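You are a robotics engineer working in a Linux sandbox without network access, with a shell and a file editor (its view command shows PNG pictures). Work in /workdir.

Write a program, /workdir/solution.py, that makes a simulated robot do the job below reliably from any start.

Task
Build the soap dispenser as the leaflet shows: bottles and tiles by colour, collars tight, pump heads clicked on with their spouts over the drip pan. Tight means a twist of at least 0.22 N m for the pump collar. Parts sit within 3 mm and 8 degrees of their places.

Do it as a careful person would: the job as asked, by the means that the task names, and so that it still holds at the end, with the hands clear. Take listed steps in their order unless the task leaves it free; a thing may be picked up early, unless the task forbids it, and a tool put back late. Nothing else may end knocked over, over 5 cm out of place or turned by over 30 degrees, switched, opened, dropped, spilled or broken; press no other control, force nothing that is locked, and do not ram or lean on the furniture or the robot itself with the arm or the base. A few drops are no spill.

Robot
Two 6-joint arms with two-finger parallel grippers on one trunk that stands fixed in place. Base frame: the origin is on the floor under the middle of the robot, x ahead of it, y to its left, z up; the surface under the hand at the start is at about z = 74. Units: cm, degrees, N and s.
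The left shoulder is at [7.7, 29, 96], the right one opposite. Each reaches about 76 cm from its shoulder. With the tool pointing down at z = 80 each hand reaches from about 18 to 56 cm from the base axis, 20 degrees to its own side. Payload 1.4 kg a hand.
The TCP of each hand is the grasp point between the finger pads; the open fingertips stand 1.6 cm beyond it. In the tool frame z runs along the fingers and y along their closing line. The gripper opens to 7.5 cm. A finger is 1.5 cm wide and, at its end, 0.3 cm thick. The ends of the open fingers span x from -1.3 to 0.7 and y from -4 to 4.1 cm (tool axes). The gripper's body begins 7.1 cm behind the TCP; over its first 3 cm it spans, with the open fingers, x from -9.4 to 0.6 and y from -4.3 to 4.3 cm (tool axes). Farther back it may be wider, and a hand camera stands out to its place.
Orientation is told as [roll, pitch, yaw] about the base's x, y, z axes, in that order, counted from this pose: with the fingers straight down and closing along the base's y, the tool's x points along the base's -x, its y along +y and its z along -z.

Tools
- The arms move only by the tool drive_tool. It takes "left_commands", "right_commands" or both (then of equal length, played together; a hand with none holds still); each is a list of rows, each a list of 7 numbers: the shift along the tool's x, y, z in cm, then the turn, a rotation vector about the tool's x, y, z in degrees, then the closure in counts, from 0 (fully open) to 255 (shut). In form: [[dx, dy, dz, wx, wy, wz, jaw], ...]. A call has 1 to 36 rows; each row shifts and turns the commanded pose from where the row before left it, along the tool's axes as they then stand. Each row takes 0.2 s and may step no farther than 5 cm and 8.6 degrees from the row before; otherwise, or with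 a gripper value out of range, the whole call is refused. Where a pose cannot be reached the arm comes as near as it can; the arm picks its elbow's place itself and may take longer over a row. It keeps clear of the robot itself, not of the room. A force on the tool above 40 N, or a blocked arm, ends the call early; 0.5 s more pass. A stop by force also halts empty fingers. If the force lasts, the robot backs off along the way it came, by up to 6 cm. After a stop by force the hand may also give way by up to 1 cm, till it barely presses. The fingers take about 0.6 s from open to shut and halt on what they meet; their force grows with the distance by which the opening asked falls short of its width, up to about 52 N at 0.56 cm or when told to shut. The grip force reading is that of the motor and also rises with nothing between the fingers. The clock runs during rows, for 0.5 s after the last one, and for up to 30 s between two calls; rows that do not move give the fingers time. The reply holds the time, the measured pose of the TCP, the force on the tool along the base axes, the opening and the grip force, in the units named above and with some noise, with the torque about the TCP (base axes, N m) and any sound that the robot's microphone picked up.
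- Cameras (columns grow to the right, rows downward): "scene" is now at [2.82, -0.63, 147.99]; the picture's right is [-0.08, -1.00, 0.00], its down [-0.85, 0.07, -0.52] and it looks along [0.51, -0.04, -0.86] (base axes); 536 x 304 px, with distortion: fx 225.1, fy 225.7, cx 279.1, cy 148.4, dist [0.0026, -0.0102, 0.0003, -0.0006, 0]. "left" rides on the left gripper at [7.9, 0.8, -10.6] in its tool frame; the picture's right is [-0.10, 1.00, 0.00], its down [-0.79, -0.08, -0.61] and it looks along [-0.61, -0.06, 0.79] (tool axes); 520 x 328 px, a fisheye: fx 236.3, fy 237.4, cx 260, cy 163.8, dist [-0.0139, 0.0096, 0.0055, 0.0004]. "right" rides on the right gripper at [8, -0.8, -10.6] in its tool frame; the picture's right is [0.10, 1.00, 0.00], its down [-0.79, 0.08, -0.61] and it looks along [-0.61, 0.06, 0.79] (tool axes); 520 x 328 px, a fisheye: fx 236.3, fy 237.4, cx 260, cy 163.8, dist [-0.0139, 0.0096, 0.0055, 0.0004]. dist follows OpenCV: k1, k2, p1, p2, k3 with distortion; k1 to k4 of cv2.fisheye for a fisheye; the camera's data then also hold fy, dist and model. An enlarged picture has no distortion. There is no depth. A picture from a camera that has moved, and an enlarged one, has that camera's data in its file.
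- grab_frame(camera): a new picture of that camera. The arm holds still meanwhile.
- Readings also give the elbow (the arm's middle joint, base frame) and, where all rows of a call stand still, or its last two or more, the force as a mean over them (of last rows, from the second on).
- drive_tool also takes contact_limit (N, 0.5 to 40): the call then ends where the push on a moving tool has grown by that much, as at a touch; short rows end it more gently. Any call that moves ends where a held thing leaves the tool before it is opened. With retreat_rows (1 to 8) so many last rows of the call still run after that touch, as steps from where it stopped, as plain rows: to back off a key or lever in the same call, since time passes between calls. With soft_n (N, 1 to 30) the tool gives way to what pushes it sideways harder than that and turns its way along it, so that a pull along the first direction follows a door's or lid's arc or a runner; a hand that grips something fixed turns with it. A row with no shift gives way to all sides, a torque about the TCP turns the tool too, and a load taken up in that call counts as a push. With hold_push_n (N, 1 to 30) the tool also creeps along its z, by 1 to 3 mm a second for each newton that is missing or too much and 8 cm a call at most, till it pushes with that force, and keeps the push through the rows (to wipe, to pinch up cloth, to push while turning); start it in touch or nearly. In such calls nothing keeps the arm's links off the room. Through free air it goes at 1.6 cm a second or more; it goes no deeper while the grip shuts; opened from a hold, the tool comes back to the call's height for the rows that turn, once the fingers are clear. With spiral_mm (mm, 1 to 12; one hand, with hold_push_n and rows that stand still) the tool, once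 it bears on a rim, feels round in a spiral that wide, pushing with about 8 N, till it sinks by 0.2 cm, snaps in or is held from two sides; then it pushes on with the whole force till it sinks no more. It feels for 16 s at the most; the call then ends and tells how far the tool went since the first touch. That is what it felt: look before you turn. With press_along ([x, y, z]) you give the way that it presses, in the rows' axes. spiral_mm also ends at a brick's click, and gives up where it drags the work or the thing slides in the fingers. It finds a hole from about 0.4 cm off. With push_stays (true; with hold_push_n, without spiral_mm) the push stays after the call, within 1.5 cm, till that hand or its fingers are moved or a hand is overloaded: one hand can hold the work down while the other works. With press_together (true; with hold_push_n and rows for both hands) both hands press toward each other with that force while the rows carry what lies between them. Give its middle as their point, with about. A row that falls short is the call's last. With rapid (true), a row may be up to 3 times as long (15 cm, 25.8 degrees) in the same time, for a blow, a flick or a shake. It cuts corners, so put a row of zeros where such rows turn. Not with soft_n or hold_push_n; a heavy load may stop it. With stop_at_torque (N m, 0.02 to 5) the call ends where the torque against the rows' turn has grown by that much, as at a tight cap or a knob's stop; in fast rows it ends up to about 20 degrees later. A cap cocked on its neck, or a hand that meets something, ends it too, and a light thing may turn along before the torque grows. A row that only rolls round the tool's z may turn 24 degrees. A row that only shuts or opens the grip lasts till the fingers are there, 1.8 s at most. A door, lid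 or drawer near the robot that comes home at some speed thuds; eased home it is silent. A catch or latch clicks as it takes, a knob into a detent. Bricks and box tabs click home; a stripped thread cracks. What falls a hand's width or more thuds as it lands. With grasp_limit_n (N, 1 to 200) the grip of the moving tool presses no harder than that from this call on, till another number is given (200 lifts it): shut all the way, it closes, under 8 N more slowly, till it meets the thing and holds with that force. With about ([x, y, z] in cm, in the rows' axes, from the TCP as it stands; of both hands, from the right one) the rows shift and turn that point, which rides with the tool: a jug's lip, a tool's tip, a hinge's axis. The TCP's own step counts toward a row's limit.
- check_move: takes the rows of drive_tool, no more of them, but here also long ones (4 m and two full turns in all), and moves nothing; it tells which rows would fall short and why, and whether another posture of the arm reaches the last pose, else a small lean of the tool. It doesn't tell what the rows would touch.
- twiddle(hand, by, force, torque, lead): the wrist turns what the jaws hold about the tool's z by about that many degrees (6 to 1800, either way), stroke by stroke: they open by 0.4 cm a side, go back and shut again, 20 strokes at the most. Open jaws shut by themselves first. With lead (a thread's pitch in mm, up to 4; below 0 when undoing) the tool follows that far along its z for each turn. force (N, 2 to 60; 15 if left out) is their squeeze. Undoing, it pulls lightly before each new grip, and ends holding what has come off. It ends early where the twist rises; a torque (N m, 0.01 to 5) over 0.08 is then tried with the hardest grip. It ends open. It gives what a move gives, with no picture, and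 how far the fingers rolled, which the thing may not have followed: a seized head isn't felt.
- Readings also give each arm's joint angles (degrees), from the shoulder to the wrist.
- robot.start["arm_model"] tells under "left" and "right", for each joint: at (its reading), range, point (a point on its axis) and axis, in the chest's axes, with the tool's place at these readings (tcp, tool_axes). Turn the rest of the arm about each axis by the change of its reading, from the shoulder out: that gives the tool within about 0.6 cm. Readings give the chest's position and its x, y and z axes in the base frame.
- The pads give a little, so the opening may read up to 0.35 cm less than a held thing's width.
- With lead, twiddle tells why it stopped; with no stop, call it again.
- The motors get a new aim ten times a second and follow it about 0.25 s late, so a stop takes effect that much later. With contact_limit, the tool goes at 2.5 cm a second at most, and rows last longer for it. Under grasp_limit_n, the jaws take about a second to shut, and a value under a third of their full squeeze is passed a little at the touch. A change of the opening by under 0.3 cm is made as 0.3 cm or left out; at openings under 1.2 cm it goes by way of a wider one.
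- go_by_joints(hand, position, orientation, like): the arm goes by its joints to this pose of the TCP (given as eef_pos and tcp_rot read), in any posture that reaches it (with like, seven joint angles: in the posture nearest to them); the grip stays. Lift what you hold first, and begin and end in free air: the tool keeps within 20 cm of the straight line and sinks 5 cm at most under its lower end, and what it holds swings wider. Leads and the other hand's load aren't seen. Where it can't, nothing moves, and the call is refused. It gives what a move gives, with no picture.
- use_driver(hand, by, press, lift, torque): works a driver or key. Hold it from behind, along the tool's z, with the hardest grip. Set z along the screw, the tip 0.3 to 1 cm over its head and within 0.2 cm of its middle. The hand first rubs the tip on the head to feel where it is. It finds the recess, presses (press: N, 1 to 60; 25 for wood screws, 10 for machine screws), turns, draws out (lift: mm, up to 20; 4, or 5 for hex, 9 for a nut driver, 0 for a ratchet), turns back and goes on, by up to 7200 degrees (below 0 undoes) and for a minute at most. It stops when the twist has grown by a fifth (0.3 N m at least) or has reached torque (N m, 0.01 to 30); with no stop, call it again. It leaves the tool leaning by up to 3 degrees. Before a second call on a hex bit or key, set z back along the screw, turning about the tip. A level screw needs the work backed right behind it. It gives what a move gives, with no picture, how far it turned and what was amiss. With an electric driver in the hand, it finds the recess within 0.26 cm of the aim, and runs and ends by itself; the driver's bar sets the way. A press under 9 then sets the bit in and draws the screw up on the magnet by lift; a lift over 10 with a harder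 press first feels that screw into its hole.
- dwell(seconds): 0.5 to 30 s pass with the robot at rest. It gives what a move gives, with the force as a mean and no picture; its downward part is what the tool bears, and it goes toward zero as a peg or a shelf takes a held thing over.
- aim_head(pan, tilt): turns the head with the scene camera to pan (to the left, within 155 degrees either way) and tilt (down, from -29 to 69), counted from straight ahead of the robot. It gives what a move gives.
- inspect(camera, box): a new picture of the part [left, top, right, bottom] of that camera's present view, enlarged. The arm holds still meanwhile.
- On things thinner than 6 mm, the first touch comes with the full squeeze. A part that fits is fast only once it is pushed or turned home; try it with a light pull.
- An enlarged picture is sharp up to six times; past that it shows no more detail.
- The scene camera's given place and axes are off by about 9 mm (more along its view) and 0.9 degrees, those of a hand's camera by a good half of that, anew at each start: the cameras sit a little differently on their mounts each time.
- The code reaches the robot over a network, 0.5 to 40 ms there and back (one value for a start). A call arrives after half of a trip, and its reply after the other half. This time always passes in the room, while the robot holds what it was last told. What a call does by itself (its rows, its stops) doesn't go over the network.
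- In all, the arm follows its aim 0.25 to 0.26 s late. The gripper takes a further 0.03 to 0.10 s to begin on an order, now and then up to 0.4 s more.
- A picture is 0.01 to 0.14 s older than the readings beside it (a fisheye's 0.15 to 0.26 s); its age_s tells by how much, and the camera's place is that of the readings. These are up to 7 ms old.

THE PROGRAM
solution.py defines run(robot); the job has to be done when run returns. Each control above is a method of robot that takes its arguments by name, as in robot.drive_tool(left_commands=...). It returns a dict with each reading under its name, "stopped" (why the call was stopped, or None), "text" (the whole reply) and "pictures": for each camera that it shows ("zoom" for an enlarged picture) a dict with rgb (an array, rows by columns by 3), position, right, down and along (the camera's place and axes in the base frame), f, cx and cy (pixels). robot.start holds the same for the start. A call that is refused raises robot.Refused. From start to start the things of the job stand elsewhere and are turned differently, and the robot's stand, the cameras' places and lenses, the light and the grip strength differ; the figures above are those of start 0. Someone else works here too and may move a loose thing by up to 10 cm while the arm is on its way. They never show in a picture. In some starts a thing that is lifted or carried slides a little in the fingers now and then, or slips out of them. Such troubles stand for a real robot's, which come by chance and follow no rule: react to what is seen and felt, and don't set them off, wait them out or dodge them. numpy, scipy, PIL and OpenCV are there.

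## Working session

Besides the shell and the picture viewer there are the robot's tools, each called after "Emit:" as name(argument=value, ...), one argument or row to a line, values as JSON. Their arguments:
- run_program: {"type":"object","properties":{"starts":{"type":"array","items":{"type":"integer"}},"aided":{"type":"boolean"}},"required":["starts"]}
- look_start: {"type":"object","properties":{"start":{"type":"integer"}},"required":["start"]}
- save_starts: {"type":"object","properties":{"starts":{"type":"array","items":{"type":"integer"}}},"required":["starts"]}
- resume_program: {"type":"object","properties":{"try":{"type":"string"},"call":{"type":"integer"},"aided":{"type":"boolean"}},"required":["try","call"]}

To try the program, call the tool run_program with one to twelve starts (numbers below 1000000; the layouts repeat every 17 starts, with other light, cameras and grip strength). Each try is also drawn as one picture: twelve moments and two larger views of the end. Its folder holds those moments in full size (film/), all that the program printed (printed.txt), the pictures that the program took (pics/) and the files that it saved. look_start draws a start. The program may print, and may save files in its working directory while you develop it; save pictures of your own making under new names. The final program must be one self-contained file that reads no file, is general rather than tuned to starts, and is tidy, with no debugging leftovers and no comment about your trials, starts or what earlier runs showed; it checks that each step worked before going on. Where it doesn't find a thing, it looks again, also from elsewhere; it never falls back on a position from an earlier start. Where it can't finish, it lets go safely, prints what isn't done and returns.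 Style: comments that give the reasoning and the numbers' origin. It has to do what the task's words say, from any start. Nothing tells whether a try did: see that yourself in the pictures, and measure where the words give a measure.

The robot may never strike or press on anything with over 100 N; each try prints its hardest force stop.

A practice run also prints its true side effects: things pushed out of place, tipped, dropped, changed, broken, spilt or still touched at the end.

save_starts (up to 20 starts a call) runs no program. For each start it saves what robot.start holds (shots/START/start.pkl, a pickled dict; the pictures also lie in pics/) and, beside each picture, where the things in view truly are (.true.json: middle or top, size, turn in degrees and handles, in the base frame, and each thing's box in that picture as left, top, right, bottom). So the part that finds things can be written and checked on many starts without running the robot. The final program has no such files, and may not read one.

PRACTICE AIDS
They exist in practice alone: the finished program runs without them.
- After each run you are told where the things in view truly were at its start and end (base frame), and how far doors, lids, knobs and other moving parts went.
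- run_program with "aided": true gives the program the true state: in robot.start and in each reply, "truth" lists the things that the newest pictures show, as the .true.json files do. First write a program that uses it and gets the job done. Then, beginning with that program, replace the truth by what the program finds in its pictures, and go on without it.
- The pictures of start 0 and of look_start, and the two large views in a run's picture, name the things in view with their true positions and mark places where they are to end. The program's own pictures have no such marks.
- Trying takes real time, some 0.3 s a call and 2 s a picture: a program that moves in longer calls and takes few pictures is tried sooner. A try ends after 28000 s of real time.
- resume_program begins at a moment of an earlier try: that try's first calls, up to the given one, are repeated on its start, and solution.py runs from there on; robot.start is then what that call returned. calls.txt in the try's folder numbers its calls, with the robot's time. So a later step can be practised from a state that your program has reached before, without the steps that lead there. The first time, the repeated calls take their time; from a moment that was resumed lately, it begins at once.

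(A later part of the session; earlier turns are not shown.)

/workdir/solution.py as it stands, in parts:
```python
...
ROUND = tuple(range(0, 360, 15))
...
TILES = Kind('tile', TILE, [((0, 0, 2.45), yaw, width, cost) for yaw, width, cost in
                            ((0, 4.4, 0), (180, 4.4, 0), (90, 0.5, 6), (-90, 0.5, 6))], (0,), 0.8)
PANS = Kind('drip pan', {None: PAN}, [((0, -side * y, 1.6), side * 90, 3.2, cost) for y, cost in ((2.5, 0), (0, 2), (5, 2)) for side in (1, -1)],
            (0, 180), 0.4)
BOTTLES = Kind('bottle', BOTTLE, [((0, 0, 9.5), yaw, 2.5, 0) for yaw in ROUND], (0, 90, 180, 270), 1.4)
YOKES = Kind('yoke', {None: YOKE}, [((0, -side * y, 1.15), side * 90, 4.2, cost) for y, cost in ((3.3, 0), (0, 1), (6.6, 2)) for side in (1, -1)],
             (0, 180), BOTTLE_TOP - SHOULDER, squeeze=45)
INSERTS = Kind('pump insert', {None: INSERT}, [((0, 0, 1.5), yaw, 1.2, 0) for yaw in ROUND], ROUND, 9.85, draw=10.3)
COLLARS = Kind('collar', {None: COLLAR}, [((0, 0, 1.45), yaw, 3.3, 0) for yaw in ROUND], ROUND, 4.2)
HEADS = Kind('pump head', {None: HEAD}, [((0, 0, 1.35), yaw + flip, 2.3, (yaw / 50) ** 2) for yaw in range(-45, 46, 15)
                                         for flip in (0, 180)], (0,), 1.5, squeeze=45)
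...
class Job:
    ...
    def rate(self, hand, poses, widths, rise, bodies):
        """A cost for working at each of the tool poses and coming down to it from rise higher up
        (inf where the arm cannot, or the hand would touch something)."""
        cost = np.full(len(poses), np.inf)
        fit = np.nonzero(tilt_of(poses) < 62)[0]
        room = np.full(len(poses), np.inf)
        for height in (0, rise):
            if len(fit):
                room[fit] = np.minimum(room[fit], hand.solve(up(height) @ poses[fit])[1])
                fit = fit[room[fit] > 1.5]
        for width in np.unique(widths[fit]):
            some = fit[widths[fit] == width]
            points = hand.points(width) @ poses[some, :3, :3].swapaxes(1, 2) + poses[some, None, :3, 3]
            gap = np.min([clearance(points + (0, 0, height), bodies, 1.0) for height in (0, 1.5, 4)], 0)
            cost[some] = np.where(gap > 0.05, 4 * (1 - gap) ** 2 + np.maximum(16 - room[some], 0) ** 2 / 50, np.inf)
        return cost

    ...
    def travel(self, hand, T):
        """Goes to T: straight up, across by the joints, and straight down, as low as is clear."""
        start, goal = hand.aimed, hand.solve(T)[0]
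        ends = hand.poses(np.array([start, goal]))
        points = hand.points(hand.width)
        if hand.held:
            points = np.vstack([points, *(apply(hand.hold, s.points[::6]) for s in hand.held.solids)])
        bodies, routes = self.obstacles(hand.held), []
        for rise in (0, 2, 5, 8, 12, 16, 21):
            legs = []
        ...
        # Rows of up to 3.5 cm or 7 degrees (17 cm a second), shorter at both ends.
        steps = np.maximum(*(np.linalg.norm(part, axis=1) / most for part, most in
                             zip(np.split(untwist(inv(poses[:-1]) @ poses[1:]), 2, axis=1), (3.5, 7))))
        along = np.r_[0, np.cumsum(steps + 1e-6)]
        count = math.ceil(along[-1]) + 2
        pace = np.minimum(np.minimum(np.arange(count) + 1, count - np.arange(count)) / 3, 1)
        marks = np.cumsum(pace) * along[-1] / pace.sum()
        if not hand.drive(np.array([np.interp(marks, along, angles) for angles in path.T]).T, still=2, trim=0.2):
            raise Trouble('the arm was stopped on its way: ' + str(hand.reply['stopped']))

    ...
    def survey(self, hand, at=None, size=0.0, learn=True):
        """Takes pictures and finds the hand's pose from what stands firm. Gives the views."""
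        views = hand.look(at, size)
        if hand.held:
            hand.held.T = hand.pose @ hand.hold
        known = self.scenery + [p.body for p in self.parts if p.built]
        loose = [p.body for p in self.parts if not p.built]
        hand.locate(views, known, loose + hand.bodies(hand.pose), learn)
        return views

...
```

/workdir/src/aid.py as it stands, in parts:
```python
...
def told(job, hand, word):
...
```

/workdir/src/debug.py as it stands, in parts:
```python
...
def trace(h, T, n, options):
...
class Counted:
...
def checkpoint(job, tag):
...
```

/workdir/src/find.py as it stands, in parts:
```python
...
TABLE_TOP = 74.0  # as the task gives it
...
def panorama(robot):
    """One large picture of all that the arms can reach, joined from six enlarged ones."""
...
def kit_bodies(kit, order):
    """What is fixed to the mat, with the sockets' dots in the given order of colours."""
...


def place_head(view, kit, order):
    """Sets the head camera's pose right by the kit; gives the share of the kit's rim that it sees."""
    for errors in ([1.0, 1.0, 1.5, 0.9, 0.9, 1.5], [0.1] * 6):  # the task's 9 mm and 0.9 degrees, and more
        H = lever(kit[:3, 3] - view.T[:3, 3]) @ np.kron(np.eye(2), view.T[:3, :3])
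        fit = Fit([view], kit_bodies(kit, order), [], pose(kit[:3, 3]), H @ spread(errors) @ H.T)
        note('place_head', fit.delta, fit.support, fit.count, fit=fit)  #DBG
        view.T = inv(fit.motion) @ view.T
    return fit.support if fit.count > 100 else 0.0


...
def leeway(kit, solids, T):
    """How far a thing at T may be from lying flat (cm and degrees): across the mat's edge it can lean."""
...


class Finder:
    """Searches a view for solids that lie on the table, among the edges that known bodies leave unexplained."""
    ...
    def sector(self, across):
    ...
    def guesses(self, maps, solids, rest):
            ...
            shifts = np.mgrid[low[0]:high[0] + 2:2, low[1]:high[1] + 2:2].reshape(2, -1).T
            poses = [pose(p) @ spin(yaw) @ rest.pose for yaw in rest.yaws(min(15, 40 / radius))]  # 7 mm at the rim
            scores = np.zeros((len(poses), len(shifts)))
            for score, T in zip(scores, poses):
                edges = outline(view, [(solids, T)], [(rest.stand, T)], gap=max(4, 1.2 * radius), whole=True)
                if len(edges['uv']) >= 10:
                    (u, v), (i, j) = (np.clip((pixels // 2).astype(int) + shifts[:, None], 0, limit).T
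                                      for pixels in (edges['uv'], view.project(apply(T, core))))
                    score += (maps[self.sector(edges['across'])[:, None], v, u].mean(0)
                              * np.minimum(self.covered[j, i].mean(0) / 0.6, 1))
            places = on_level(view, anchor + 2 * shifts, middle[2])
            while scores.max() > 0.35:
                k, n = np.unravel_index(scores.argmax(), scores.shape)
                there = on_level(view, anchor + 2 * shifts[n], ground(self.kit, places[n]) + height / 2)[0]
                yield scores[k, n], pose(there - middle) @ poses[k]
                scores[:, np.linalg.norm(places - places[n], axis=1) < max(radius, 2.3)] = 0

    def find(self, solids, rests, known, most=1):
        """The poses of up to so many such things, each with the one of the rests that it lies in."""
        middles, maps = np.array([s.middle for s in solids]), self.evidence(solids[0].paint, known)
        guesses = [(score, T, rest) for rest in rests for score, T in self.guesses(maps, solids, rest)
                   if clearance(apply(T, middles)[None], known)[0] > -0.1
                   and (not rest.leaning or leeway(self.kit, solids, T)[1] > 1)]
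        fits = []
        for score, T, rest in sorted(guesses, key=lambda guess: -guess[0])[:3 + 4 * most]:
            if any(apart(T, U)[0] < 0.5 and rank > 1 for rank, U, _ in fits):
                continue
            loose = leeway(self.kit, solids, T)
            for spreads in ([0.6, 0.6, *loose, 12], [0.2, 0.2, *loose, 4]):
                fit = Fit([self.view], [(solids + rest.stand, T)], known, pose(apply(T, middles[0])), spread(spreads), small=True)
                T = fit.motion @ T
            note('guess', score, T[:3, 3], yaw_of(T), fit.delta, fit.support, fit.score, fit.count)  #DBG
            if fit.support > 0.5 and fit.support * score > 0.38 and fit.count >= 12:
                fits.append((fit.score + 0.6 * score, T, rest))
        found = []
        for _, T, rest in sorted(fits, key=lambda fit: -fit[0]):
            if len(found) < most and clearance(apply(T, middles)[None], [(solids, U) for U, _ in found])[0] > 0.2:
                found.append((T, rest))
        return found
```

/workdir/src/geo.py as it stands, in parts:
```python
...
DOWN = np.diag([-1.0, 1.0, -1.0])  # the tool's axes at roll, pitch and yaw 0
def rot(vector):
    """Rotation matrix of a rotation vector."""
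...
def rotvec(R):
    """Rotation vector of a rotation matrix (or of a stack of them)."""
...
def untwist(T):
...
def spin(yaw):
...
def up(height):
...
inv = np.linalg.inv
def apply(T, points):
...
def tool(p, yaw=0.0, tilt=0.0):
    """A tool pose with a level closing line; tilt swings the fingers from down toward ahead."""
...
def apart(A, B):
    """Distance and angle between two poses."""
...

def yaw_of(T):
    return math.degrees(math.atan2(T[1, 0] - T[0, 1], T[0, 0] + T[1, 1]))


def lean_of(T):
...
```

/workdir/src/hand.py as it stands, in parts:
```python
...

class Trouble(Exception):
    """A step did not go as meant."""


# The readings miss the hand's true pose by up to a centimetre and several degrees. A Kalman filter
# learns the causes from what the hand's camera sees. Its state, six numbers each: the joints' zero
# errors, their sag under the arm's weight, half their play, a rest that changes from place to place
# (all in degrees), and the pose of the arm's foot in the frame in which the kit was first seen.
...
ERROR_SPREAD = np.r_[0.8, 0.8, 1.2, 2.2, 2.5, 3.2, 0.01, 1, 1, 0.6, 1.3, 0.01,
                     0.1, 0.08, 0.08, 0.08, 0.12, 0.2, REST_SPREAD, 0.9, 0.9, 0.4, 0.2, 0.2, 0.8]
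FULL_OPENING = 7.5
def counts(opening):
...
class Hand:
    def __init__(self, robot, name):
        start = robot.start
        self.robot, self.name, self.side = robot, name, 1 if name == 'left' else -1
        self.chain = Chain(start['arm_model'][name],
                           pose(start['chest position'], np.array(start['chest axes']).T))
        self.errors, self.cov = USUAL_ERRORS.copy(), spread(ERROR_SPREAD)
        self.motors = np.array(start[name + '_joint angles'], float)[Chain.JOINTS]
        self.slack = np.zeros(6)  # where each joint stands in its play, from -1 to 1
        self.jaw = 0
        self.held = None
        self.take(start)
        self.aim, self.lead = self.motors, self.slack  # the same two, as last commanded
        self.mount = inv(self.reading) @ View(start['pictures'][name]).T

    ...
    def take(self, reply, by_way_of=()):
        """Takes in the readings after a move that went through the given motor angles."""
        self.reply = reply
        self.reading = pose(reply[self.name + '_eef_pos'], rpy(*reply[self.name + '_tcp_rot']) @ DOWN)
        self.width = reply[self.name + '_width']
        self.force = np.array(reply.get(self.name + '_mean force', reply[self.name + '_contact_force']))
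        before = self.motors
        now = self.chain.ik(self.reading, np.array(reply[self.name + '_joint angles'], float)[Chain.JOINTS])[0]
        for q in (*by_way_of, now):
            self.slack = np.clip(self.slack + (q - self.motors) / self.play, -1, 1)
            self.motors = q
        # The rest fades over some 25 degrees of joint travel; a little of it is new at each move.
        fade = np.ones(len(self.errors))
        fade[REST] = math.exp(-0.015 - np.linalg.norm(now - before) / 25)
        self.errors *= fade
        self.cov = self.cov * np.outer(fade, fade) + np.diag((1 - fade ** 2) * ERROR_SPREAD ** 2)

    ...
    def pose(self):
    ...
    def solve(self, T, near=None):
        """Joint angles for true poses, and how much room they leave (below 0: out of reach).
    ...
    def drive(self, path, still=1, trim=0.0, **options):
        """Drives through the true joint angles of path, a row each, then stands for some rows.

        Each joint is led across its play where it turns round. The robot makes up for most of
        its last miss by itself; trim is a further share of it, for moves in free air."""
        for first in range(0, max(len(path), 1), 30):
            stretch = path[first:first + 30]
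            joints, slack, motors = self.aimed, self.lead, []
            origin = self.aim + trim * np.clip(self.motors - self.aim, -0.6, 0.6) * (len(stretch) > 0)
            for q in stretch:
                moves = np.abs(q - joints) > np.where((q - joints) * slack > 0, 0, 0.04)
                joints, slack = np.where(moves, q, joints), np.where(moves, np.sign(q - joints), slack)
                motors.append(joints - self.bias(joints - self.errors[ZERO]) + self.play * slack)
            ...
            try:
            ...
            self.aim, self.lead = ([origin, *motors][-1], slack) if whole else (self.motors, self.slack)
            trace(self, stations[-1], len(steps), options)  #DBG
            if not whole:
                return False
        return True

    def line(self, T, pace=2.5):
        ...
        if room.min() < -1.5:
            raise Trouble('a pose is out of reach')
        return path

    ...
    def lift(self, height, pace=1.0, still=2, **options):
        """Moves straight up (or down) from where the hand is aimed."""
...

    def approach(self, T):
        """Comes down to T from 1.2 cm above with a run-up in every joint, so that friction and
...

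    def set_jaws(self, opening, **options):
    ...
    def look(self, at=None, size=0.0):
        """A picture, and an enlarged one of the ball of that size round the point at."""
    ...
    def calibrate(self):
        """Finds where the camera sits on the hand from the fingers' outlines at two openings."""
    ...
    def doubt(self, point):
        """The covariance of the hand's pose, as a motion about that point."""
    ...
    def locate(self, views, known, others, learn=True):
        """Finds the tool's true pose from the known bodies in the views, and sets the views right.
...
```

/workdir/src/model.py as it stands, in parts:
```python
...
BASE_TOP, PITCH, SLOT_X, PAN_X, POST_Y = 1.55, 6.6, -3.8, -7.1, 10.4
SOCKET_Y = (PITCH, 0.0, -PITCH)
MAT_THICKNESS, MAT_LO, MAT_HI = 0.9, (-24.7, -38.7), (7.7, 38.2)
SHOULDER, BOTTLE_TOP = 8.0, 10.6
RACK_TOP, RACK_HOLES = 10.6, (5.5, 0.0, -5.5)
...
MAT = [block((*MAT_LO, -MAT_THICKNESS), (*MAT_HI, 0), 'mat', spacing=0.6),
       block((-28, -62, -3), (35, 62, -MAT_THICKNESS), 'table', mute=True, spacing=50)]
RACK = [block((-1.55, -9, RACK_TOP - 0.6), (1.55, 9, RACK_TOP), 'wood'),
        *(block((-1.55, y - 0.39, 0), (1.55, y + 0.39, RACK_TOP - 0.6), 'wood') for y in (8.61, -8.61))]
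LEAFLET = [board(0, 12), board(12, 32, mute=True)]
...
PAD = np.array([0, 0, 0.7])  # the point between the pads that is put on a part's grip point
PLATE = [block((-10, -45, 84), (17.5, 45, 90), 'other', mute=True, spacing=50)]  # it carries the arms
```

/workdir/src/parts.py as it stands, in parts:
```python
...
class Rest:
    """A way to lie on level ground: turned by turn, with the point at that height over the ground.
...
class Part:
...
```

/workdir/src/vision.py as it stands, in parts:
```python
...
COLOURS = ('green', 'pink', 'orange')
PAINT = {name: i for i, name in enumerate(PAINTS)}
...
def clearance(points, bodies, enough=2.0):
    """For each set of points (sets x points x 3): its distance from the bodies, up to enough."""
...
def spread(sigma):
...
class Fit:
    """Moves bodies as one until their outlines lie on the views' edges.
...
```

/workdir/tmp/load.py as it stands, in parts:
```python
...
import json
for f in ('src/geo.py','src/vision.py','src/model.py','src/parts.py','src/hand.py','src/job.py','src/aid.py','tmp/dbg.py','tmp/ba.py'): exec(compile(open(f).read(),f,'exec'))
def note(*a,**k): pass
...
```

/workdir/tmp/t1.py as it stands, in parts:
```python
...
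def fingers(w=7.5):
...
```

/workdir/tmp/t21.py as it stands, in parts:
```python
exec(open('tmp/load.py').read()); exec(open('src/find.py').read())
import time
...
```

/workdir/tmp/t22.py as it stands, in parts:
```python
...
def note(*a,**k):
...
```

```bash
cd /workdir && python3 - <<'E'
s=open('src/find.py').read()
s=s.replace('''                    score += (maps[self.sector(edges['across'])[:, None], v, u].mean(0)
                              * np.minimum(self.covered[j, i].mean(0) / 0.6, 1))''','''                    outward = edges['across'] * np.where(edges['paint'] == PAINT['other'], -1, 1)[:, None]  # holes
                    score += maps[self.sector(outward)[:, None], v, u].mean(0) * np.minimum(self.covered[j, i].mean(0) / 0.6, 1)''')
s=s.replace("fits.append((fit.score + 0.6 * score, T, rest))","fits.append((fit.score * score ** 2, T, rest))").replace("and rank > 1 for","and rank > 0.55 for")
s=s.replace("fit.support * score > 0.38","fit.support * score > 0.4")
open('src/find.py','w').write(s)

s=open('src/hand.py').read()
s=s.replace('''class Trouble(Exception):
    """A step did not go as meant."""
''','''class Trouble(Exception):
    """A step did not go as meant."""


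class Slipped(Trouble):
    """A part has left the fingers."""
''')
s=s.replace("REST_SPREAD, 0.9, 0.9, 0.4, 0.2, 0.2, 0.8]","REST_SPREAD, 1.1, 1.2, 0.4, 0.2, 0.2, 0.8]")
s=s.replace('''        self.held = None
        self.take(start)''','''        # While it holds a part: that part, its pose in the tool's frame as gripped and as last
        # seen, and the opening that it was gripped at.
        self.held = self.grip = self.hold = self.gripped = None
        self.take(start)''')
s=s.replace('''        self.force = np.array(reply.get(self.name + '_mean force', reply[self.name + '_contact_force']))
''','''        self.force = np.array(reply.get(self.name + '_mean force', reply[self.name + '_contact_force']))
        self.torque = np.array(reply[self.name + '_moment'])
''')
s=s.replace('''            trace(self, stations[-1], len(steps), options)  #DBG
''','''            trace(self, stations[-1], len(steps), options)  #DBG
            if self.held and self.width < 0.45 * self.gripped:
                raise Slipped(f'the {self.held.name} slipped out of the fingers')
''')
s=s.replace('''    def approach(self, T):''','''    def turn(self, T, angle, sink=0.0, **options):
        """Turns about the upright through the tool's pads at T by angle, and ends sink lower than T."""
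        axis = pose(apply(T, PAD))
        start = self.poses(self.aimed)
        first, drop = yaw_of(start @ inv(T)), (T - start)[2, 3]
        first += 360 * round((angle - first) / 360)
        shares = np.linspace(0, 1, math.ceil(abs(angle - first) / 6) + 1)[1:]
        poses = [up(-drop - min(4 * share, 1) * (sink - drop)) @ axis @ spin(first + share * (angle - first)) @ inv(axis) @ T
                 for share in shares]
        path = [self.joints]
        for goal in poses:
            path.append(self.solve(goal, path[-1])[0])
        return self.drive(path[1:], **options)

    def approach(self, T):''')
open('src/hand.py','w').write(s)
E
cat > src/job.py <<'E'


# ----------------------------------------------------------------------------
# The workplace: what stands where, and the ways between
# ----------------------------------------------------------------------------

class Plan:
    """A hand, its pose in the part's frame, the part's width there, the part's pose at the end, how
    far it goes down into that place, and whether that is its seat or only a stop on the way."""

    def __init__(self, hand, grasp, width, goal, entry, final, cost):
        self.hand, self.grasp, self.width = hand, grasp, width
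        self.goal, self.entry, self.final, self.cost = goal, entry, final, cost


def tilt_of(T):
    return np.degrees(np.arccos(np.clip(-T[..., 2, 2], -1, 1)))


class Workplace:
    PARKING = (27, 47, 101)  # for the left hand: beside the work and out of the head camera's way

    def __init__(self, robot):
        self.robot = robot
        self.hands = [Hand(robot, 'left'), Hand(robot, 'right')]
        self.kit = self.order = self.rack = None
        self.scenery = []  # bodies that are known well enough to take bearings from
        self.clutter = [(PLATE, np.eye(4))]  # bodies that are only in the way
        # Those that hide the most come first, as they are looked for in this order.
        self.parts = [*(Part(BOTTLES, c) for c in COLOURS), Part(YOKES), Part(PANS), *(Part(TILES, c) for c in COLOURS),
                      *(Part(kind) for kind in (INSERTS, HEADS, COLLARS) for _ in SOCKET_Y)]

    def bodies(self, but=None):
        return self.scenery + self.clutter + [p.body for p in self.parts if p is not but and p.T is not None]

    # -- planning

    def rate(self, hand, poses, widths, rise, bodies):
        """A cost for working at each of the tool poses and coming down to it from rise higher up
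        (inf where the arm cannot, or the hand would touch something)."""
        widths = np.broadcast_to(widths, poses.shape[:-2])
        costs = np.full(widths.shape, np.inf)
        upright = (tilt_of(poses) < 62) & (np.abs(poses[..., 2, 1]) < 0.3)
        if not upright.any():
            return costs
        # A round part offers the same pose many times over.
        _, first, again = np.unique(np.c_[poses[upright].reshape(-1, 16), widths[upright]].round(3) + 0.0,
                                    axis=0, return_index=True, return_inverse=True)
        poses, widths = poses[upright][first], widths[upright][first]
        cost, room, fit = np.full(len(poses), np.inf), np.full(len(poses), np.inf), np.arange(len(poses))
        for height in (0, rise):
            if len(fit):
                room[fit] = np.minimum(room[fit], hand.solve(up(height) @ poses[fit])[1])
                fit = fit[room[fit] > 1.5]
        for width in np.unique(widths[fit]):
            alike = fit[widths[fit] == width]
            for some in np.array_split(alike, len(alike) // 200 + 1):
                points = hand.points(width) @ poses[some, :3, :3].swapaxes(1, 2) + poses[some, None, :3, 3]
                gap = np.min([clearance(points + (0, 0, height), bodies, 1.0) for height in (0, 1.5, 4)], 0)
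                cost[some] = np.where(gap > 0.05, 4 * (1 - gap) ** 2 + np.maximum(16 - room[some], 0) ** 2 / 50, np.inf)
        costs[upright] = (cost + 0.7 * (tilt_of(poses) / 30) ** 2)[again.ravel()]
        return costs

    def plan(self, part, seat, entry, stops=()):
        """The first leg of the best way to bring the part to its seat, or None. On the way it may
        be set down twice, at any of the stops (pose, entry), and be taken again by either hand."""
        kind, places = part.kind, [*stops, (seat, entry)]
        goals = np.array([[T @ spin(turn) for turn in kind.turns] for T, _ in places])
        rise = max(e for _, e in places) + 2
        opening = np.minimum(kind.widths + 1.6, FULL_OPENING)
        taking, placing = [], []  # hand, place, (turn,) grasp
        for hand in self.hands:
            there = self.rate(hand, goals[:, :, None] @ kind.grasps, kind.widths + 0.8, rise, self.bodies(part))
            here = self.rate(hand, part.T @ kind.grasps, opening, max(part.draw + 2, 4), self.bodies())
            taking.append(np.vstack([here, there[:-1, 0]]) + kind.reluctance + 3)
            placing.append(there)
        taking, placing = np.array(taking), np.array(placing)
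        arriving = placing.min(2)
        legs = np.array([(leaving[:, None] + arriving).min((0, 2)) for leaving in taking.swapaxes(0, 1)])
        onward = np.r_[np.full(len(stops), np.inf), 0]  # from each place to the seat
        for _ in range(2):
            onward[:-1] = (legs[1:] + onward).min(1)
        total = taking[:, None, None, 0] + placing + onward[:, None, None]
        h, place, turn, g = np.unravel_index(total.argmin(), total.shape)
        if np.isfinite(total.min()):
            return Plan(self.hands[h], kind.grasps[g], kind.widths[g], goals[place, turn], places[place][1],
                        place == len(stops), total.min())
        return None

    def free_places(self, part, count):
        """So many poses in which the part could be set down on the open mat, spread at random."""
        rests = [rest for rest in part.kind.rests + part.kind.tumbles if not rest.stand and not rest.leaning
                 and abs(apply(rest.pose, part.points)[:, 2].min()) < 0.1]
        if lean_of(part.T) < 30:  # what stands the right way up stays so
            rests = [rest for rest in rests if lean_of(rest.pose) < 30]
        rng, others, places = np.random.default_rng(count), self.bodies(part), []
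        for _ in range(40 * count if rests else 0):
            x, y = rng.uniform(np.add(MAT_LO, 3), np.subtract(MAT_HI, 3))
            T = self.kit @ pose((x, y, 0)) @ spin(rng.uniform(0, 360)) @ rests[len(places) % len(rests)].pose
            points = apply(T, part.points)
            if (T[0, 3] > 27 and leeway(self.kit, part.solids, T)[1] < 1 and len(places) < count
                    and clearance(points[None], [b for b in others if b[0] is not MAT], 3)[0] > 2.5):
                places.append((T, 0.3))
        return places

    # -- moving

    def travel(self, hand, T):
        """Goes to T: straight up, across by the joints, and straight down, as low as is clear."""
        start, (goal, room) = hand.aimed, hand.solve(T)
        if room < -1.5:
            raise Trouble('a pose is out of reach')
        ends = hand.poses(np.array([start, goal]))
        points = hand.points(hand.width)
        if hand.held:
            points = np.vstack([points, apply(hand.hold, hand.held.points)])
        bodies, routes = self.bodies(hand.held), []
        for rise in (0, 2, 5, 8, 12, 16, 21):
            legs = []
            for q, end in zip((start, goal), ends):
                height = ends[:, 2, 3].max() + rise - end[2, 3] if rise else 0
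                count = math.ceil(height / 1.5)
                legs.append([q])
                for k in range(1, count + 1):
                    higher, room = hand.solve(up(height * k / count) @ end, legs[-1][-1])
                    if room < 0:  # out of reach as it stands: raise the shoulder and let the tool tip up
                        higher = legs[-1][-1] - [0, 1.6, 0, 0, 0, 0]
                    legs[-1].append(higher)
            count = math.ceil(np.abs(legs[0][-1] - legs[1][-1]).max() / 2) + 1
            path = np.array([*legs[0][:-1], *np.linspace(legs[0][-1], legs[1][-1], count + 1), *legs[1][-2::-1]])
            poses = hand.poses(path)
            gap = clearance(points @ poses[:, :3, :3].swapaxes(1, 2) + poses[:, None, :3, 3], bodies, 2.5)
            # Near its ends the way can be no freer than they are.
            away = np.linalg.norm(poses[:, None, :2, 3] - ends[:, :2, 3], axis=2) + 0.1 * np.abs(path[:, None, 5] - path[[0, -1], 5])
            wanted = np.minimum((gap[[0, -1]] - 0.3 + 0.4 * away).min(1), 2.4)
            routes.append(((gap - wanted).min(), path, poses))
            if routes[-1][0] >= 0:
                break
        lack, path, poses = max(routes, key=lambda route: route[0])
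        note('travel', hand.name, T[:3, 3], 'rise', rise, 'lack', lack)  #DBG
        # Rows of up to 3.5 cm or 7 degrees (17 cm a second), shorter at both ends.
        steps = np.maximum(*(np.linalg.norm(part, axis=1) / most for part, most in
                             zip(np.split(untwist(inv(poses[:-1]) @ poses[1:]), 2, axis=1), (3.5, 7))))
        along = np.r_[0, np.cumsum(steps + 1e-6)]
        count = math.ceil(along[-1]) + 2
        pace = np.minimum(np.minimum(np.arange(count) + 1, count - np.arange(count)) / 3, 1)
        marks = np.cumsum(pace) * along[-1] / pace.sum()
        if not hand.drive(np.array([np.interp(marks, along, angles) for angles in path.T]).T, still=2, trim=0.2):
            raise Trouble('the arm was stopped on its way: ' + str(hand.reply['stopped']))

    def park(self, *hands):
        for hand in hands:
            T = tool(np.multiply(self.PARKING, (1, hand.side, 1)), 0, 5)
            if apart(hand.pose, T)[0] > 4:
                self.travel(hand, T)

    def use(self, hand):
        """Gets the other arm out of this hand's way."""
        self.park(*(other for other in self.hands if other is not hand))

    def hover(self, hand, at, height, yaw):
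        """Points the fingers at a place from that much higher up, about at that yaw, if the arm can."""
        choices = list(itertools.product((0, -15, 15, -30, 30), (-10, 0, 10, 20, 30, 40)))
        poses = np.array([tool(at, yaw + more, tilt) @ up(-height / math.cos(math.radians(tilt))) for more, tilt in choices])
        cost = self.rate(hand, poses, hand.width, 0, self.bodies()) + [(more / 20) ** 2 for more, _ in choices]
        if np.isfinite(cost.min()):
            self.use(hand)
            self.travel(hand, poses[cost.argmin()])
        return np.isfinite(cost.min())

    # -- looking

    def survey(self, hand, at=None, size=0.0, learn=True):
        """Takes pictures and finds the hand's pose from what stands firm. Gives the views."""
        views = hand.look(at, size)
        if hand.held:
            hand.held.T = hand.pose @ hand.hold
        known = self.scenery + [p.body for p in self.parts if p.built]
        loose = [p.body for p in self.parts if not p.built and p.T is not None]
        hand.locate(views, known, self.clutter + loose + hand.bodies(hand.pose), learn)
        return views

    def fit(self, hand, part, views, T, pivot, prior):
        others = self.bodies(part) + hand.bodies(views[0].T @ inv(hand.mount))
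        fit = Fit(views, [(part.solids, T)], others, pivot, prior, small=True)
        note('fit', part.name, fit.delta, np.sqrt(np.diag(fit.cov)), 'sup', fit.support, 'score', fit.score, fit.count, fit=fit)  #DBG
        return fit

    def measure(self, hand, part, *spreads):
        """Looks for the part near where it is thought to be, within each of the spreads (cm and
        degrees) in turn, and tells whether it is there."""
        middle = apply(part.T, part.middle)
        views = self.survey(hand, middle, part.size)
        for sigma in spreads:
            fit = self.fit(hand, part, views, part.T, pose(middle), spread(sigma) + hand.doubt(middle))
            if fit.support > 0.55 and fit.count >= 15:
                part.T = fit.motion @ part.T
                return True
        return False

    def look_over(self, view, hands=()):
        """Searches a view for whatever has not been found yet."""
        finder = Finder(view, self.kit)
        arms = [body for hand in hands for body in hand.bodies(view.T @ inv(hand.mount))]
        if not any(solids is LEAFLET for solids, _ in self.clutter):
            self.clutter += [(LEAFLET, T) for T, _ in finder.find(LEAFLET, [Rest(60)], self.bodies() + arms)]
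        if self.rack is None:
            for self.rack, _ in finder.find(RACK, [Rest(180)], self.bodies() + arms):
                self.scenery.append((RACK, self.rack))
                for part, y in zip((p for p in self.parts if p.kind is INSERTS), RACK_HOLES):
                    part.T = self.rack @ pose((0, y, RACK_TOP))  # each is measured before it is taken
        for name in dict.fromkeys(p.name for p in self.parts if p.T is None):
            lost = [p for p in self.parts if p.name == name and p.T is None]
            kind, solids = lost[0].kind, lost[0].solids
            rests = kind.rests + kind.tumbles * any(p.fallen for p in lost)
            for part, (T, rest) in zip(lost, finder.find(solids, rests, self.bodies() + arms, len(lost))):
                if rest.stand:
                    self.clutter.append((rest.stand, T))
                if kind is TILES:  # its outline does not tell its face and top: take it as turned the least
                    twins = [T @ pose(part.middle, rot(turn)) @ pose(-part.middle) for turn in np.vstack([np.zeros(3), 180 * np.eye(3)])]
                    T = max(twins, key=lambda U: np.trace(U[:3, :3].T @ (self.kit if part.last is None else part.last)[:3, :3]))
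                part.T = T
                note('FOUND', part.name, T[:3, 3], yaw_of(T), lean_of(T))  #DBG

    def find_kit(self):
        """Finds the kit and all that can be seen of its parts with the head camera."""
        self.park(*self.hands)
        for pan, tilt in ((0, 60), (15, 52), (-15, 52), (0, 68)):
            self.robot.aim_head(pan=pan, tilt=tilt)
            view = panorama(self.robot)
            found = find_kit(view)
            if found:
                self.kit, self.order = found
                self.scenery = kit_bodies(*found)
                self.look_over(view)
                return
        raise Trouble('the base with its three dots is not to be seen')

    def take_bearings(self, hand):
        """Learns the errors of a hand's camera and arm from its fingers and from the base, seen from three sides."""
        hand.calibrate()
        seen = 0
        for yaw in (-20, -60, 15, -40, 0, 35):
            if seen < 3 and self.hover(hand, apply(self.kit, (-3, 4 * hand.side, 0)), 19, yaw * hand.side):
                self.survey(hand)
                seen += hand.sight.support > 0.6
        if not seen:
            raise Trouble(f"the {hand.name} hand's camera does not find the base")

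    def search(self, done):
        """Looks for what is missing until done() is true: with the head, then with the hands from place to place."""
        self.park(*self.hands)
        view = panorama(self.robot)
        place_head(view, self.kit, self.order, self.bodies()[len(self.scenery):])
        self.look_over(view)
        self.search_by_hand(done)

    def search_by_hand(self, done):
        wanted = [p.kind for p in self.parts if p.T is None]
        sides = (1, -1) if set(wanted) & {TILES, PANS, BOTTLES, YOKES} else (-1, 1)  # parts are laid out by kind
        for side, (x, y, yaw) in itertools.product(sides, ((-20, 28, 0), (4, 28, 0), (-20, 5, -30), (10, 40, 20), (-15, 45, 30))):
            hand, at = self.hands[side < 0], apply(self.kit, (x, side * y, 0))
            at[0] = max(at[0], 27)
            if not done() and self.hover(hand, at, 24, side * yaw):
                self.look_over(self.survey(hand)[0], [hand])
E
cat > src/build.py <<'E'


# ----------------------------------------------------------------------------
# The job
# ----------------------------------------------------------------------------

# Heights over the top of a bottle's neck, as felt and seen: the collar's underside where its thread
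# begins and when it is home, and the underside of a head that has clicked on.
COLLAR_LOOSE, COLLAR_HOME, HEAD_HOME = -0.8, -1.5, 2.05
THREAD_PITCH = 0.25
# The task asks for 0.22 N m. The joints' friction blurs the reading by about 0.1, and the pads
# slip on the collar at 0.6 and more, without harm to the thread.
TIGHT = 0.38


class Seat:
    """The place of a part in the finished dispenser."""

    def __init__(self, kind, colour, T):
        self.kind, self.colour, self.T = kind, colour, T
        self.name = f'{colour} {kind.name}' if colour else kind.name
        self.part, self.done = None, False

    def suits(self, part):
        return part.kind is self.kind and part.colour in (None, self.colour) and not part.built


class Job(Workplace):
    def __init__(self, robot):
        super().__init__(robot)
        self.seats = []

    def prepare(self):
        self.find_kit()
        neck = BASE_TOP + BOTTLE_TOP
        for kind, x, z in ((TILES, SLOT_X, BASE_TOP), (PANS, PAN_X, BASE_TOP), (BOTTLES, 0, BASE_TOP),
                           (YOKES, 0, BASE_TOP + SHOULDER), (INSERTS, 0, neck), (COLLARS, 0, neck + COLLAR_LOOSE),
                           (HEADS, 0, neck + HEAD_HOME)):  # the leaflet's order
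            for colour, y in [(None, 0)] if kind in (PANS, YOKES) else zip(self.order, SOCKET_Y):
                self.seats.append(Seat(kind, colour, self.kit @ pose((x, y, z))))
        for hand in self.hands[::-1]:
            self.take_bearings(hand)
        # What is tall has to be known before the hands go down between the things.
        self.search_by_hand(lambda: all(p.T is not None for p in self.parts if p.kind in (BOTTLES, INSERTS)))

    def build(self):
        for kind in dict.fromkeys(seat.kind for seat in self.seats):
            # A bottle that lies or leans comes last, when there is room round it.
            for seat in sorted((s for s in self.seats if s.kind is kind), key=lambda s: any(
                    s.suits(p) and p.colour and (p.T is None or lean_of(p.T) > 8) for p in self.parts)):
                for attempt in range(8):
                    checkpoint(self, seat.name)  #DBG
                    try:
                        self.fill(seat)
                        break
                    except Trouble as why:
                        print(f'{seat.name}: {why}')
                        note('TROUBLE', seat.name, why)  #DBG
                        self.recover()
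                else:
                    return

    def fill(self, seat):
        """Brings a part to the seat and fastens it."""
        for _ in range(5):
            if seat.part is None:
                part, plan = self.choose(seat)
                note('=====', seat.name, plan.hand.name, 'final', plan.final, 'tilts', tilt_of(part.T @ plan.grasp), tilt_of(plan.goal @ plan.grasp), 'cost', plan.cost, plan.goal[:3, 3])  #DBG
                self.pick(part, plan)
                self.put(plan)
                if plan.final:
                    seat.part, part.built = part, True
        if seat.part is None:
            raise Trouble('it was set down again and again on its way')
        if seat.kind is COLLARS:
            self.tighten(seat)
        seat.done = True

    def choose(self, seat):
        """The part for the seat that is easiest to bring there, and the plan for it."""
        parts = [p for p in self.parts if seat.suits(p)]
        if all(p.T is None for p in parts) or any(p.T is None and p.last is not None for p in parts):
            self.search(lambda: any(p.T is not None for p in parts))
        parts = [p for p in parts if p.T is not None]
        if not parts:
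            raise Trouble('it is nowhere to be seen')
        best = None
        for count in (0, 30, 90):
            for part in parts:
                if part.kind is INSERTS:  # it cannot stand, but it can wait in another bottle
                    stops = [(s.T, INSERTS.entry) for s in self.seats if count and s.kind is INSERTS and s is not seat
                             and not any(p.T is not None and apart(p.T, s.T)[0] < 1 for p in self.parts if p.kind is INSERTS)]
                else:
                    stops = []
                plan = self.plan(part, seat.T, part.kind.entry, stops + self.free_places(part, count))
                if plan and (best is None or plan.cost < best[1].cost):
                    best = part, plan
            if best and (count or best[1].cost < 18):
                return best
        raise Trouble('no hand can take it there')

    def recover(self):
        """Empties the hands and gets them clear, so that a step can begin anew."""
        for hand in self.hands:
            part = hand.held
            try:
                if part and hand.width > 0.45 * hand.gripped:
                    self.put(self.way_back, tries=1)
            except Trouble as why:
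                print(f'{part.name}: {why}')
            if hand.held:
                part.last, part.T, part.fallen = hand.pose @ hand.hold, None, True
                hand.held = None
            if hand.jaw > counts(hand.width):
                hand.set_jaws(hand.width + 1)
            try:
                hand.lift(max(0.0, min(4, TABLE_TOP + 22 - hand.pose[2, 3])))
            except Trouble:
                pass

    # -- taking and placing

    def pick(self, part, plan):
        hand = plan.hand
        self.use(hand)
        hand.jaw = counts(plan.width + 1.6)
        self.travel(hand, up(4) @ part.T @ plan.grasp)
        loose = (0.3, 2, 2) if part.fallen or part.kind is INSERTS else leeway(self.kit, part.solids, part.T)
        spreads = [0.5, 0.5, *loose, 4], [1.2, 1.2, *loose, 12]
        for n in range(4):
            if not self.measure(hand, part, *spreads):
                part.last, part.T = part.T, None
                raise Trouble(f'the {part.name} is not where it was')
            miss = apply(hand.pose, PAD) - apply(part.T @ plan.grasp, PAD)
            note('pick miss', miss, apart(hand.pose, part.T @ plan.grasp)[1])  #DBG
            if np.linalg.norm(miss) < 0.15 + 0.05 * n and apart(hand.pose, part.T @ plan.grasp)[1] < 1.5 + n:
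                break
            # The fingers only go down round the part from right above it.
            hand.approach(up(3 * (np.linalg.norm(miss[:2]) > 1)) @ part.T @ plan.grasp)
            spreads = [0.12, 0.12, *np.add(loose, (0.08, 0, 0)) / (1.5, 3, 3), 1.5], [0.5, 0.5, *loose, 5]
        else:
            raise Trouble(f'the hand does not settle at the {part.name}')
        hold = inv(hand.pose) @ part.T
        hold[1, 3] -= apply(hold, apply(plan.grasp, PAD))[1]  # the fingers centre what they take
        hand.set_jaws(0, grasp_limit_n=part.kind.squeeze)
        if not plan.width - 0.45 < hand.width < plan.width + 0.3:
            raise Trouble(f'the fingers shut to {hand.width} cm on the {part.name}')
        self.way_back = Plan(hand, plan.grasp, plan.width, part.T, part.draw - 0.5, False, 0)
        hand.held, hand.hold, hand.grip, hand.gripped = part, hold, hold, hand.width
        if not hand.lift(part.draw + 2):
            raise Trouble(f'the {part.name} does not come free')

    def check_hold(self, hand, learn=True, margin=0.2):
        """Looks at the held part and what is round it; gives the part's pose in the room.

        One view fixes a small part's turn less well than its pose before the grip did, so that
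        pose counts unless the part fits better by margin after a slide between the pads."""
        part = hand.held
        views = self.survey(hand, apply(hand.pose @ hand.hold, part.middle), part.size, learn)
        T = views[0].T @ inv(hand.mount)
        firm, slid = (self.fit(hand, part, views, T @ hand.grip, T @ pose(PAD), spread(s))
                      for s in ([0.07, 0.04, 0.07, 0.4, 0.6, 0.4], [0.5, 0.06, 0.6, 1, 8, 1]))
        if slid.support > 0.55 and slid.score > firm.score + margin:
            note('SLID', slid.delta)  #DBG
            hand.grip = hand.hold = inv(T) @ slid.motion @ T @ hand.grip
        elif firm.support > 0.5:
            hand.hold = inv(T) @ firm.motion @ T @ hand.grip
        part.T = T @ hand.hold
        return part.T

    def align(self, hand, goal, within, margin):
        """Brings the held part to goal by sight; gives what it misses by."""
        for n in range(5):
            hand.approach(goal @ inv(hand.hold))
            miss = offset(self.check_hold(hand, margin=margin), goal)
            note('align', miss)  #DBG
            reach = np.linalg.norm(miss[:2]) + 0.5 * abs(np.radians(miss[5])) * hand.held.keyed
            if reach < within + 0.015 * n and np.abs(miss[3:5]).max() < 1 + 0.2 * n:
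                break
        return miss

    def put(self, plan, tries=4):
        """Sets the held part into its place, lets go and sees that it sits."""
        hand, goal = plan.hand, plan.goal
        part = hand.held
        self.travel(hand, up(plan.entry + 2) @ goal @ inv(hand.hold))
        self.check_hold(hand)
        for attempt in range(tries):
            miss = self.align(hand, up(plan.entry + 0.4) @ goal, 0.06 if plan.entry > 0.3 else 0.3, (0.2, 0.04)[attempt % 2])
            told(self, hand, goal)  #DBG
            depth = plan.entry + 0.4 + miss[2]
            if part.kind is HEADS and plan.final:
                if self.click(hand, goal, depth):
                    break
            elif self.lower(hand, goal, depth):
                break
            note('BLOCKED', attempt)  #DBG
            told(self, hand, goal)  #DBG
            if attempt + 1 == tries and not plan.final:
                break
            hand.lift(plan.entry + 1 - offset(hand.pose @ hand.hold, goal)[2])
        else:
            raise Trouble('it does not go in')
        self.release(hand, plan.width)
        part.T = goal
        found = self.measure(hand, part, [0.1, 0.1, 0.15, 1, 1, 1.5], [0.5, 0.5, 0.7, 6, 6, 8])
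        miss = offset(part.T, goal)
        note('RESULT', part.name, found, miss)  #DBG
        told(self, hand, goal)  #DBG
        if not found:
            part.last, part.T, part.fallen = goal, None, True
            raise Trouble('it is not to be seen where it was put')
        if plan.final:
            # The task allows 3 mm and 8 degrees; a part that has gone home is well within that.
            if np.linalg.norm(miss[:2]) > 0.3 or miss[2] > 0.25 or np.linalg.norm(miss[3:5]) > 4 or abs(miss[5]) > 5 and part.kind.turns is not ROUND:
                raise Trouble('it does not sit right')
            part.T = goal

    def lower(self, hand, goal, depth):
        """Lowers the held part by depth and a little more; tells whether it got there."""
        # The arm gives by 1 cm for about 14 N, and friction makes a few N of its own.
        hand.lift(-depth - 0.25, 0.4, still=3, **(dict(contact_limit=12) if depth > 1.5 else {}))
        felt = offset(hand.pose @ hand.hold, goal)
        seen = offset(self.check_hold(hand, learn=False), goal)
        note('felt', felt, 'seen', seen)  #DBG
        return (felt[2] + seen[2]) / 2 < 0.22 and np.linalg.norm(seen[3:5]) < 5

    def click(self, hand, goal, depth):
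        """Presses the held head onto its stem until it snaps; tells whether it did."""
        snapped, before = False, hand.force[2]
        for step in (depth + 0.5, *[0.3] * 9):
            hand.lift(-step, 0.3, still=2)
            snapped = snapped or any(word in str(hand.reply.get('heard', '')) for word in ('snap', 'click'))
            push, height = hand.force[2] - before, offset(hand.pose @ hand.hold, goal)[2]
            note('click', push, height, snapped)  #DBG
            # It takes 25 N at the most. On top of its stem, it stays a centimetre too high.
            if snapped or push > 30 or push > 20 and height > 0.75:
                break
        # The arm is eased again: pulling would lift the bottle, and pushing would make it jump.
        hand.lift(max(0.0, (hand.pose - hand.poses(hand.aimed))[2, 3] - 0.2), 0.4)
        return snapped or push > 30 and height < 0.15

    def release(self, hand, width):
        hand.held = None
        hand.set_jaws(width + 0.8)
        hand.lift(4)

    # -- the collars

    def strokes(self, seat):
        """The hand, its pose on the collar and the yaws from there through which it can best turn it."""
        best, yaws = None, np.arange(-130, 131, 10)
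        for hand, tilt in itertools.product(self.hands, (0, 10, 20, 28, 35, 42, 48, 54)):
            grip = seat.T[:3, 3] + (0, 0, COLLARS.grasps[0, 2, 3] * 0 + 1.45 + COLLAR_HOME - COLLAR_LOOSE)
            poses = np.array([tool(grip, yaw, tilt) @ pose(-PAD) for yaw in yaws])
            costs = self.rate(hand, poses, 4.3, 4, self.bodies(seat.part))
            for first, steps in itertools.product(range(len(yaws)), range(3, 13)):
                if first + steps < len(yaws):
                    cost = costs[first:first + steps + 1].max() + 60 / steps + (apart(hand.pose, poses[first])[0] > 15)
                    if np.isfinite(cost) and (best is None or cost < best[0]):
                        best = cost, hand, poses[first + steps // 2], -10 * (steps // 2), 10 * (steps - steps // 2)
        if best is None:
            raise Trouble('no hand can turn it')
        note('STROKES', best[0], best[1].name, tilt_of(best[2]), yaw_of(best[2] @ pose(R=DOWN)), best[3:])  #DBG
        return best[1:]

    def tighten(self, seat):
        """Screws the collar down clockwise, stroke by stroke, until it is tight."""
        part = seat.part
        hand, T, end, start = self.strokes(seat)
        self.use(hand)
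        hand.jaw = counts(4.2)
        self.travel(hand, up(4) @ T)
        part.built = False  # it is not a landmark while it moves
        if not self.measure(hand, part, [0.05, 0.05, 0.3, 1, 1, 0.1]):
            seat.part, part.last, part.T, part.fallen = None, part.T, None, True
            raise Trouble('the collar is not on its bottle')
        # How far it stands above its home; the hand goes down with it.
        above = np.clip(part.T[2, 3] - seat.T[2, 3] + COLLAR_LOOSE - COLLAR_HOME, 0, COLLAR_LOOSE - COLLAR_HOME)
        hand.approach(up(above) @ T)
        for angle in (end, start):  # a look at either end teaches the arm's errors along the stroke
            hand.turn(T, angle, -above, still=2)
            self.survey(hand, apply(part.T, part.middle), part.size)
        turned, friction, tight = 0, [], False
        while not tight and turned < 2200:
            hand.turn(T, start, -above, still=0)
            hand.set_jaws(0, grasp_limit_n=200 if above < 0.2 else 35)
            if not 2.9 < hand.width < 3.6:
                raise Trouble(f'the fingers shut to {hand.width} cm on the collar')
            # 2.5 mm of lead press the thread together with 3 or 4 N, and keep the bottle down.
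            whole = hand.turn(T, end, 0.25 - above, still=2, stop_at_torque=0.15)
            angle = yaw_of(hand.pose @ inv(T))
            turned += start - angle
            above = max(0.0, above - THREAD_PITCH * (start - angle) / 360)
            if whole:
                friction.append(hand.torque[2])
            elif angle - end > 22:
                tight = self.pull_tight(hand, T, angle, np.median(friction or [0.05]))
            note('stroke', turned, above, whole, hand.torque, tight)  #DBG
            hand.set_jaws(4.2)
        hand.lift(4)
        part.T = up(COLLAR_HOME - COLLAR_LOOSE) @ seat.T
        home = part.T
        found = self.measure(hand, part, [0.05, 0.05, 0.3, 1, 1, 0.1])
        note('RESULT collar', found, offset(part.T, home), turned)  #DBG
        told(self, hand, home)  #DBG
        if not tight or found and offset(part.T, home)[2] > 0.3:
            raise Trouble('the collar does not come tight')
        part.T, part.built = home, True

    def pull_tight(self, hand, T, angle, friction):
        """Turns on in small steps, each of which adds about 0.1 N m once the collar is home."""
        hand.set_jaws(0, grasp_limit_n=200)
        sink, most = (T - hand.poses(hand.aimed))[2, 3] + 0.1, 0
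        for _ in range(8):
            angle -= 2.5
            hand.turn(T, angle, sink, still=3)
            most = max(most, hand.torque[2] - friction)
            if most > TIGHT:
                break
        hand.turn(T, angle + 2.5, sink, still=2)  # unwinds the arm, so that it does not spring when the fingers open
        return most > TIGHT - 0.06

    def finish(self):
        """Gets the hands clear and says what is left."""
        try:
            self.park(*self.hands)
        except Trouble as why:
            print(why)
        left = [seat.name for seat in self.seats if not seat.done]
        print('The dispenser is built.' if self.seats and not left else 'Not done: ' + (', '.join(left) or 'everything'))


def run(robot):
    robot = Counted(robot)  #DBG
    job = Job(robot)
    try:
        job.prepare()
        job.build()
    except Trouble as why:
        print(why)
    job.finish()
E
python3 - <<'E'
s=open('/workdir/src/build.py').read()
s=s.replace("COLLARS.grasps[0, 2, 3] * 0 + 1.45","1.45")
open('/workdir/src/build.py','w').write(s)
s=open('/workdir/src/geo.py').read()
s=s.replace('''def yaw_of(T):''','''def offset(T, goal):
    """The shift and the turn, in the base's axes, by which T misses goal."""
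    return np.r_[T[:3, 3] - goal[:3, 3], rotvec(T[:3, :3] @ goal[:3, :3].T)]


def yaw_of(T):''')
open('/workdir/src/geo.py','w').write(s)
s=open('/workdir/src/find.py').read()
s=s.replace("def place_head(view, kit, order):","def place_head(view, kit, order, others=()):").replace("kit_bodies(kit, order), [], pose(kit","kit_bodies(kit, order), list(others), pose(kit")
open('/workdir/src/find.py','w').write(s)
E
grep -n "moment\|right_moment" runs/013_start2/say.txt | head -3; grep "> r" runs/013_start2/say.txt | tail -32 | head -14 | cut -c1-220
```

```text
607    > r 2 [47.08 -7.08 87.56] lag [-0.07  0.17 -0.06] [0.08 0.02 0.13] F [0.29 0.23 1.42] M [ 0.01  0.01 -0.01] w 3.22 45.5   ('stops so far', '1, the hardest at 45 N') 
608    > r 3 [47.08 -7.08 87.56] lag [-0.09  0.17  0.1 ] [0.05 0.08 0.13] F [5.1  3.04 5.42] M [-0.01 -0.01  0.  ] w 3.22 46.1   ('stops so far', '1, the hardest at 45 N') 
614    > r 20 [47.15 -6.43 87.49] lag [0.07 0.47 0.03] [ 0.86 -0.22  0.51] F [-7.34 -4.37  0.26] M [ 0.09 -0.03  0.05] w 3.22 45.5 {'stop_at_torque': 0.15}  ('stops so far', '1, the hardest at 45 N') 
616    > r 2 [47.03 -6.58 87.32] lag [-0.12  0.28 -0.11] [ 0.24 -0.09  0.3 ] F [-1.48 -0.9  -0.52] M [0.05 0.03 0.  ] w 4.11 0.1   ('stops so far', '1, the hardest at 45 N') 
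620    > r 19 [47.09 -7.06 87.44] lag [-0.04  0.19 -0.11] [ 0.18 -0.06  0.03] F [-2.7 -1.4 -0.9] M [0.   0.01 0.01] w 4.11 0.1   ('stops so far', '1, the hardest at 45 N') 
621    > r 2 [47.02 -7.09 87.38] lag [-0.08  0.18 -0.14] [ 0.33 -0.19 -0.07] F [3.44 1.99 1.14] M [-0.05  0.01  0.05] w 3.22 45.4   ('stops so far', '1, the hardest at 45 N') 
622    > r 3 [47.03 -7.07 87.39] lag [-0.08  0.16  0.03] [ 0.28  0.   -0.04] F [1.16 0.73 3.32] M [-0.04  0.04 -0.01] w 3.22 45.7   ('stops so far', '1, the hardest at 45 N') 
625    > r 20 [46.94 -6.92 87.44] lag [-0.17  0.12 -0.09] [ 0.91  3.15 66.38] F [-0.3 -0.5  0. ] M [ 0.01 -0.02  0.  ] w 3.22 46.2 {'stop_at_torque': 0.15} stopped in row 6 (right hand): the torque grew by the amount ask
627    > r 4 [46.93 -6.94 87.44] lag [ 0.03 -0.02  0.02] [ 0.19 -0.18  1.3 ] F [1.51 0.63 0.6 ] M [ 0.01 -0.05  0.2 ] w 3.22 45.8   ('stops so far', '1, the hardest at 45 N') 
628    > r 4 [46.96 -6.93 87.45] lag [ 0.04 -0.02  0.03] [ 0.22 -0.06  1.89] F [2.08 0.57 0.46] M [ 0.   -0.06  0.26] w 3.22 45.3   ('stops so far', '1, the hardest at 45 N') 
629    > r 4 [46.98 -6.88 87.48] lag [0.03 0.01 0.02] [0.16 0.02 2.26] F [-3.85 -3.23 -0.03] M [ 0.02 -0.06  0.3 ] w 3.22 46.2   ('stops so far', '1, the hardest at 45 N') 
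631    > r 4 [47.   -6.88 87.47] lag [ 0.04 -0.    0.02] [0.14 0.02 2.42] F [-5.1  -4.02 -0.01] M [ 0.01 -0.08  0.38] w 3.22 46.4   ('stops so far', '1, the hardest at 45 N') 
632    > r 4 [47.   -6.87 87.48] lag [ 0.05 -0.    0.02] [0.08 0.11 2.98] F [-2.57 -2.33  0.04] M [ 0.03 -0.08  0.46] w 3.22 46.0   ('stops so far', '1, the hardest at 45 N') 
634    > r 4 [46.99 -6.85 87.45] lag [ 0.03  0.   -0.  ] [-0.14  0.07  3.28] F [ 1.2  -0.06  1.37] M [ 0.02 -0.03  0.54] w 3.22 45.6   ('stops so far', '1, the hardest at 45 N') 
```

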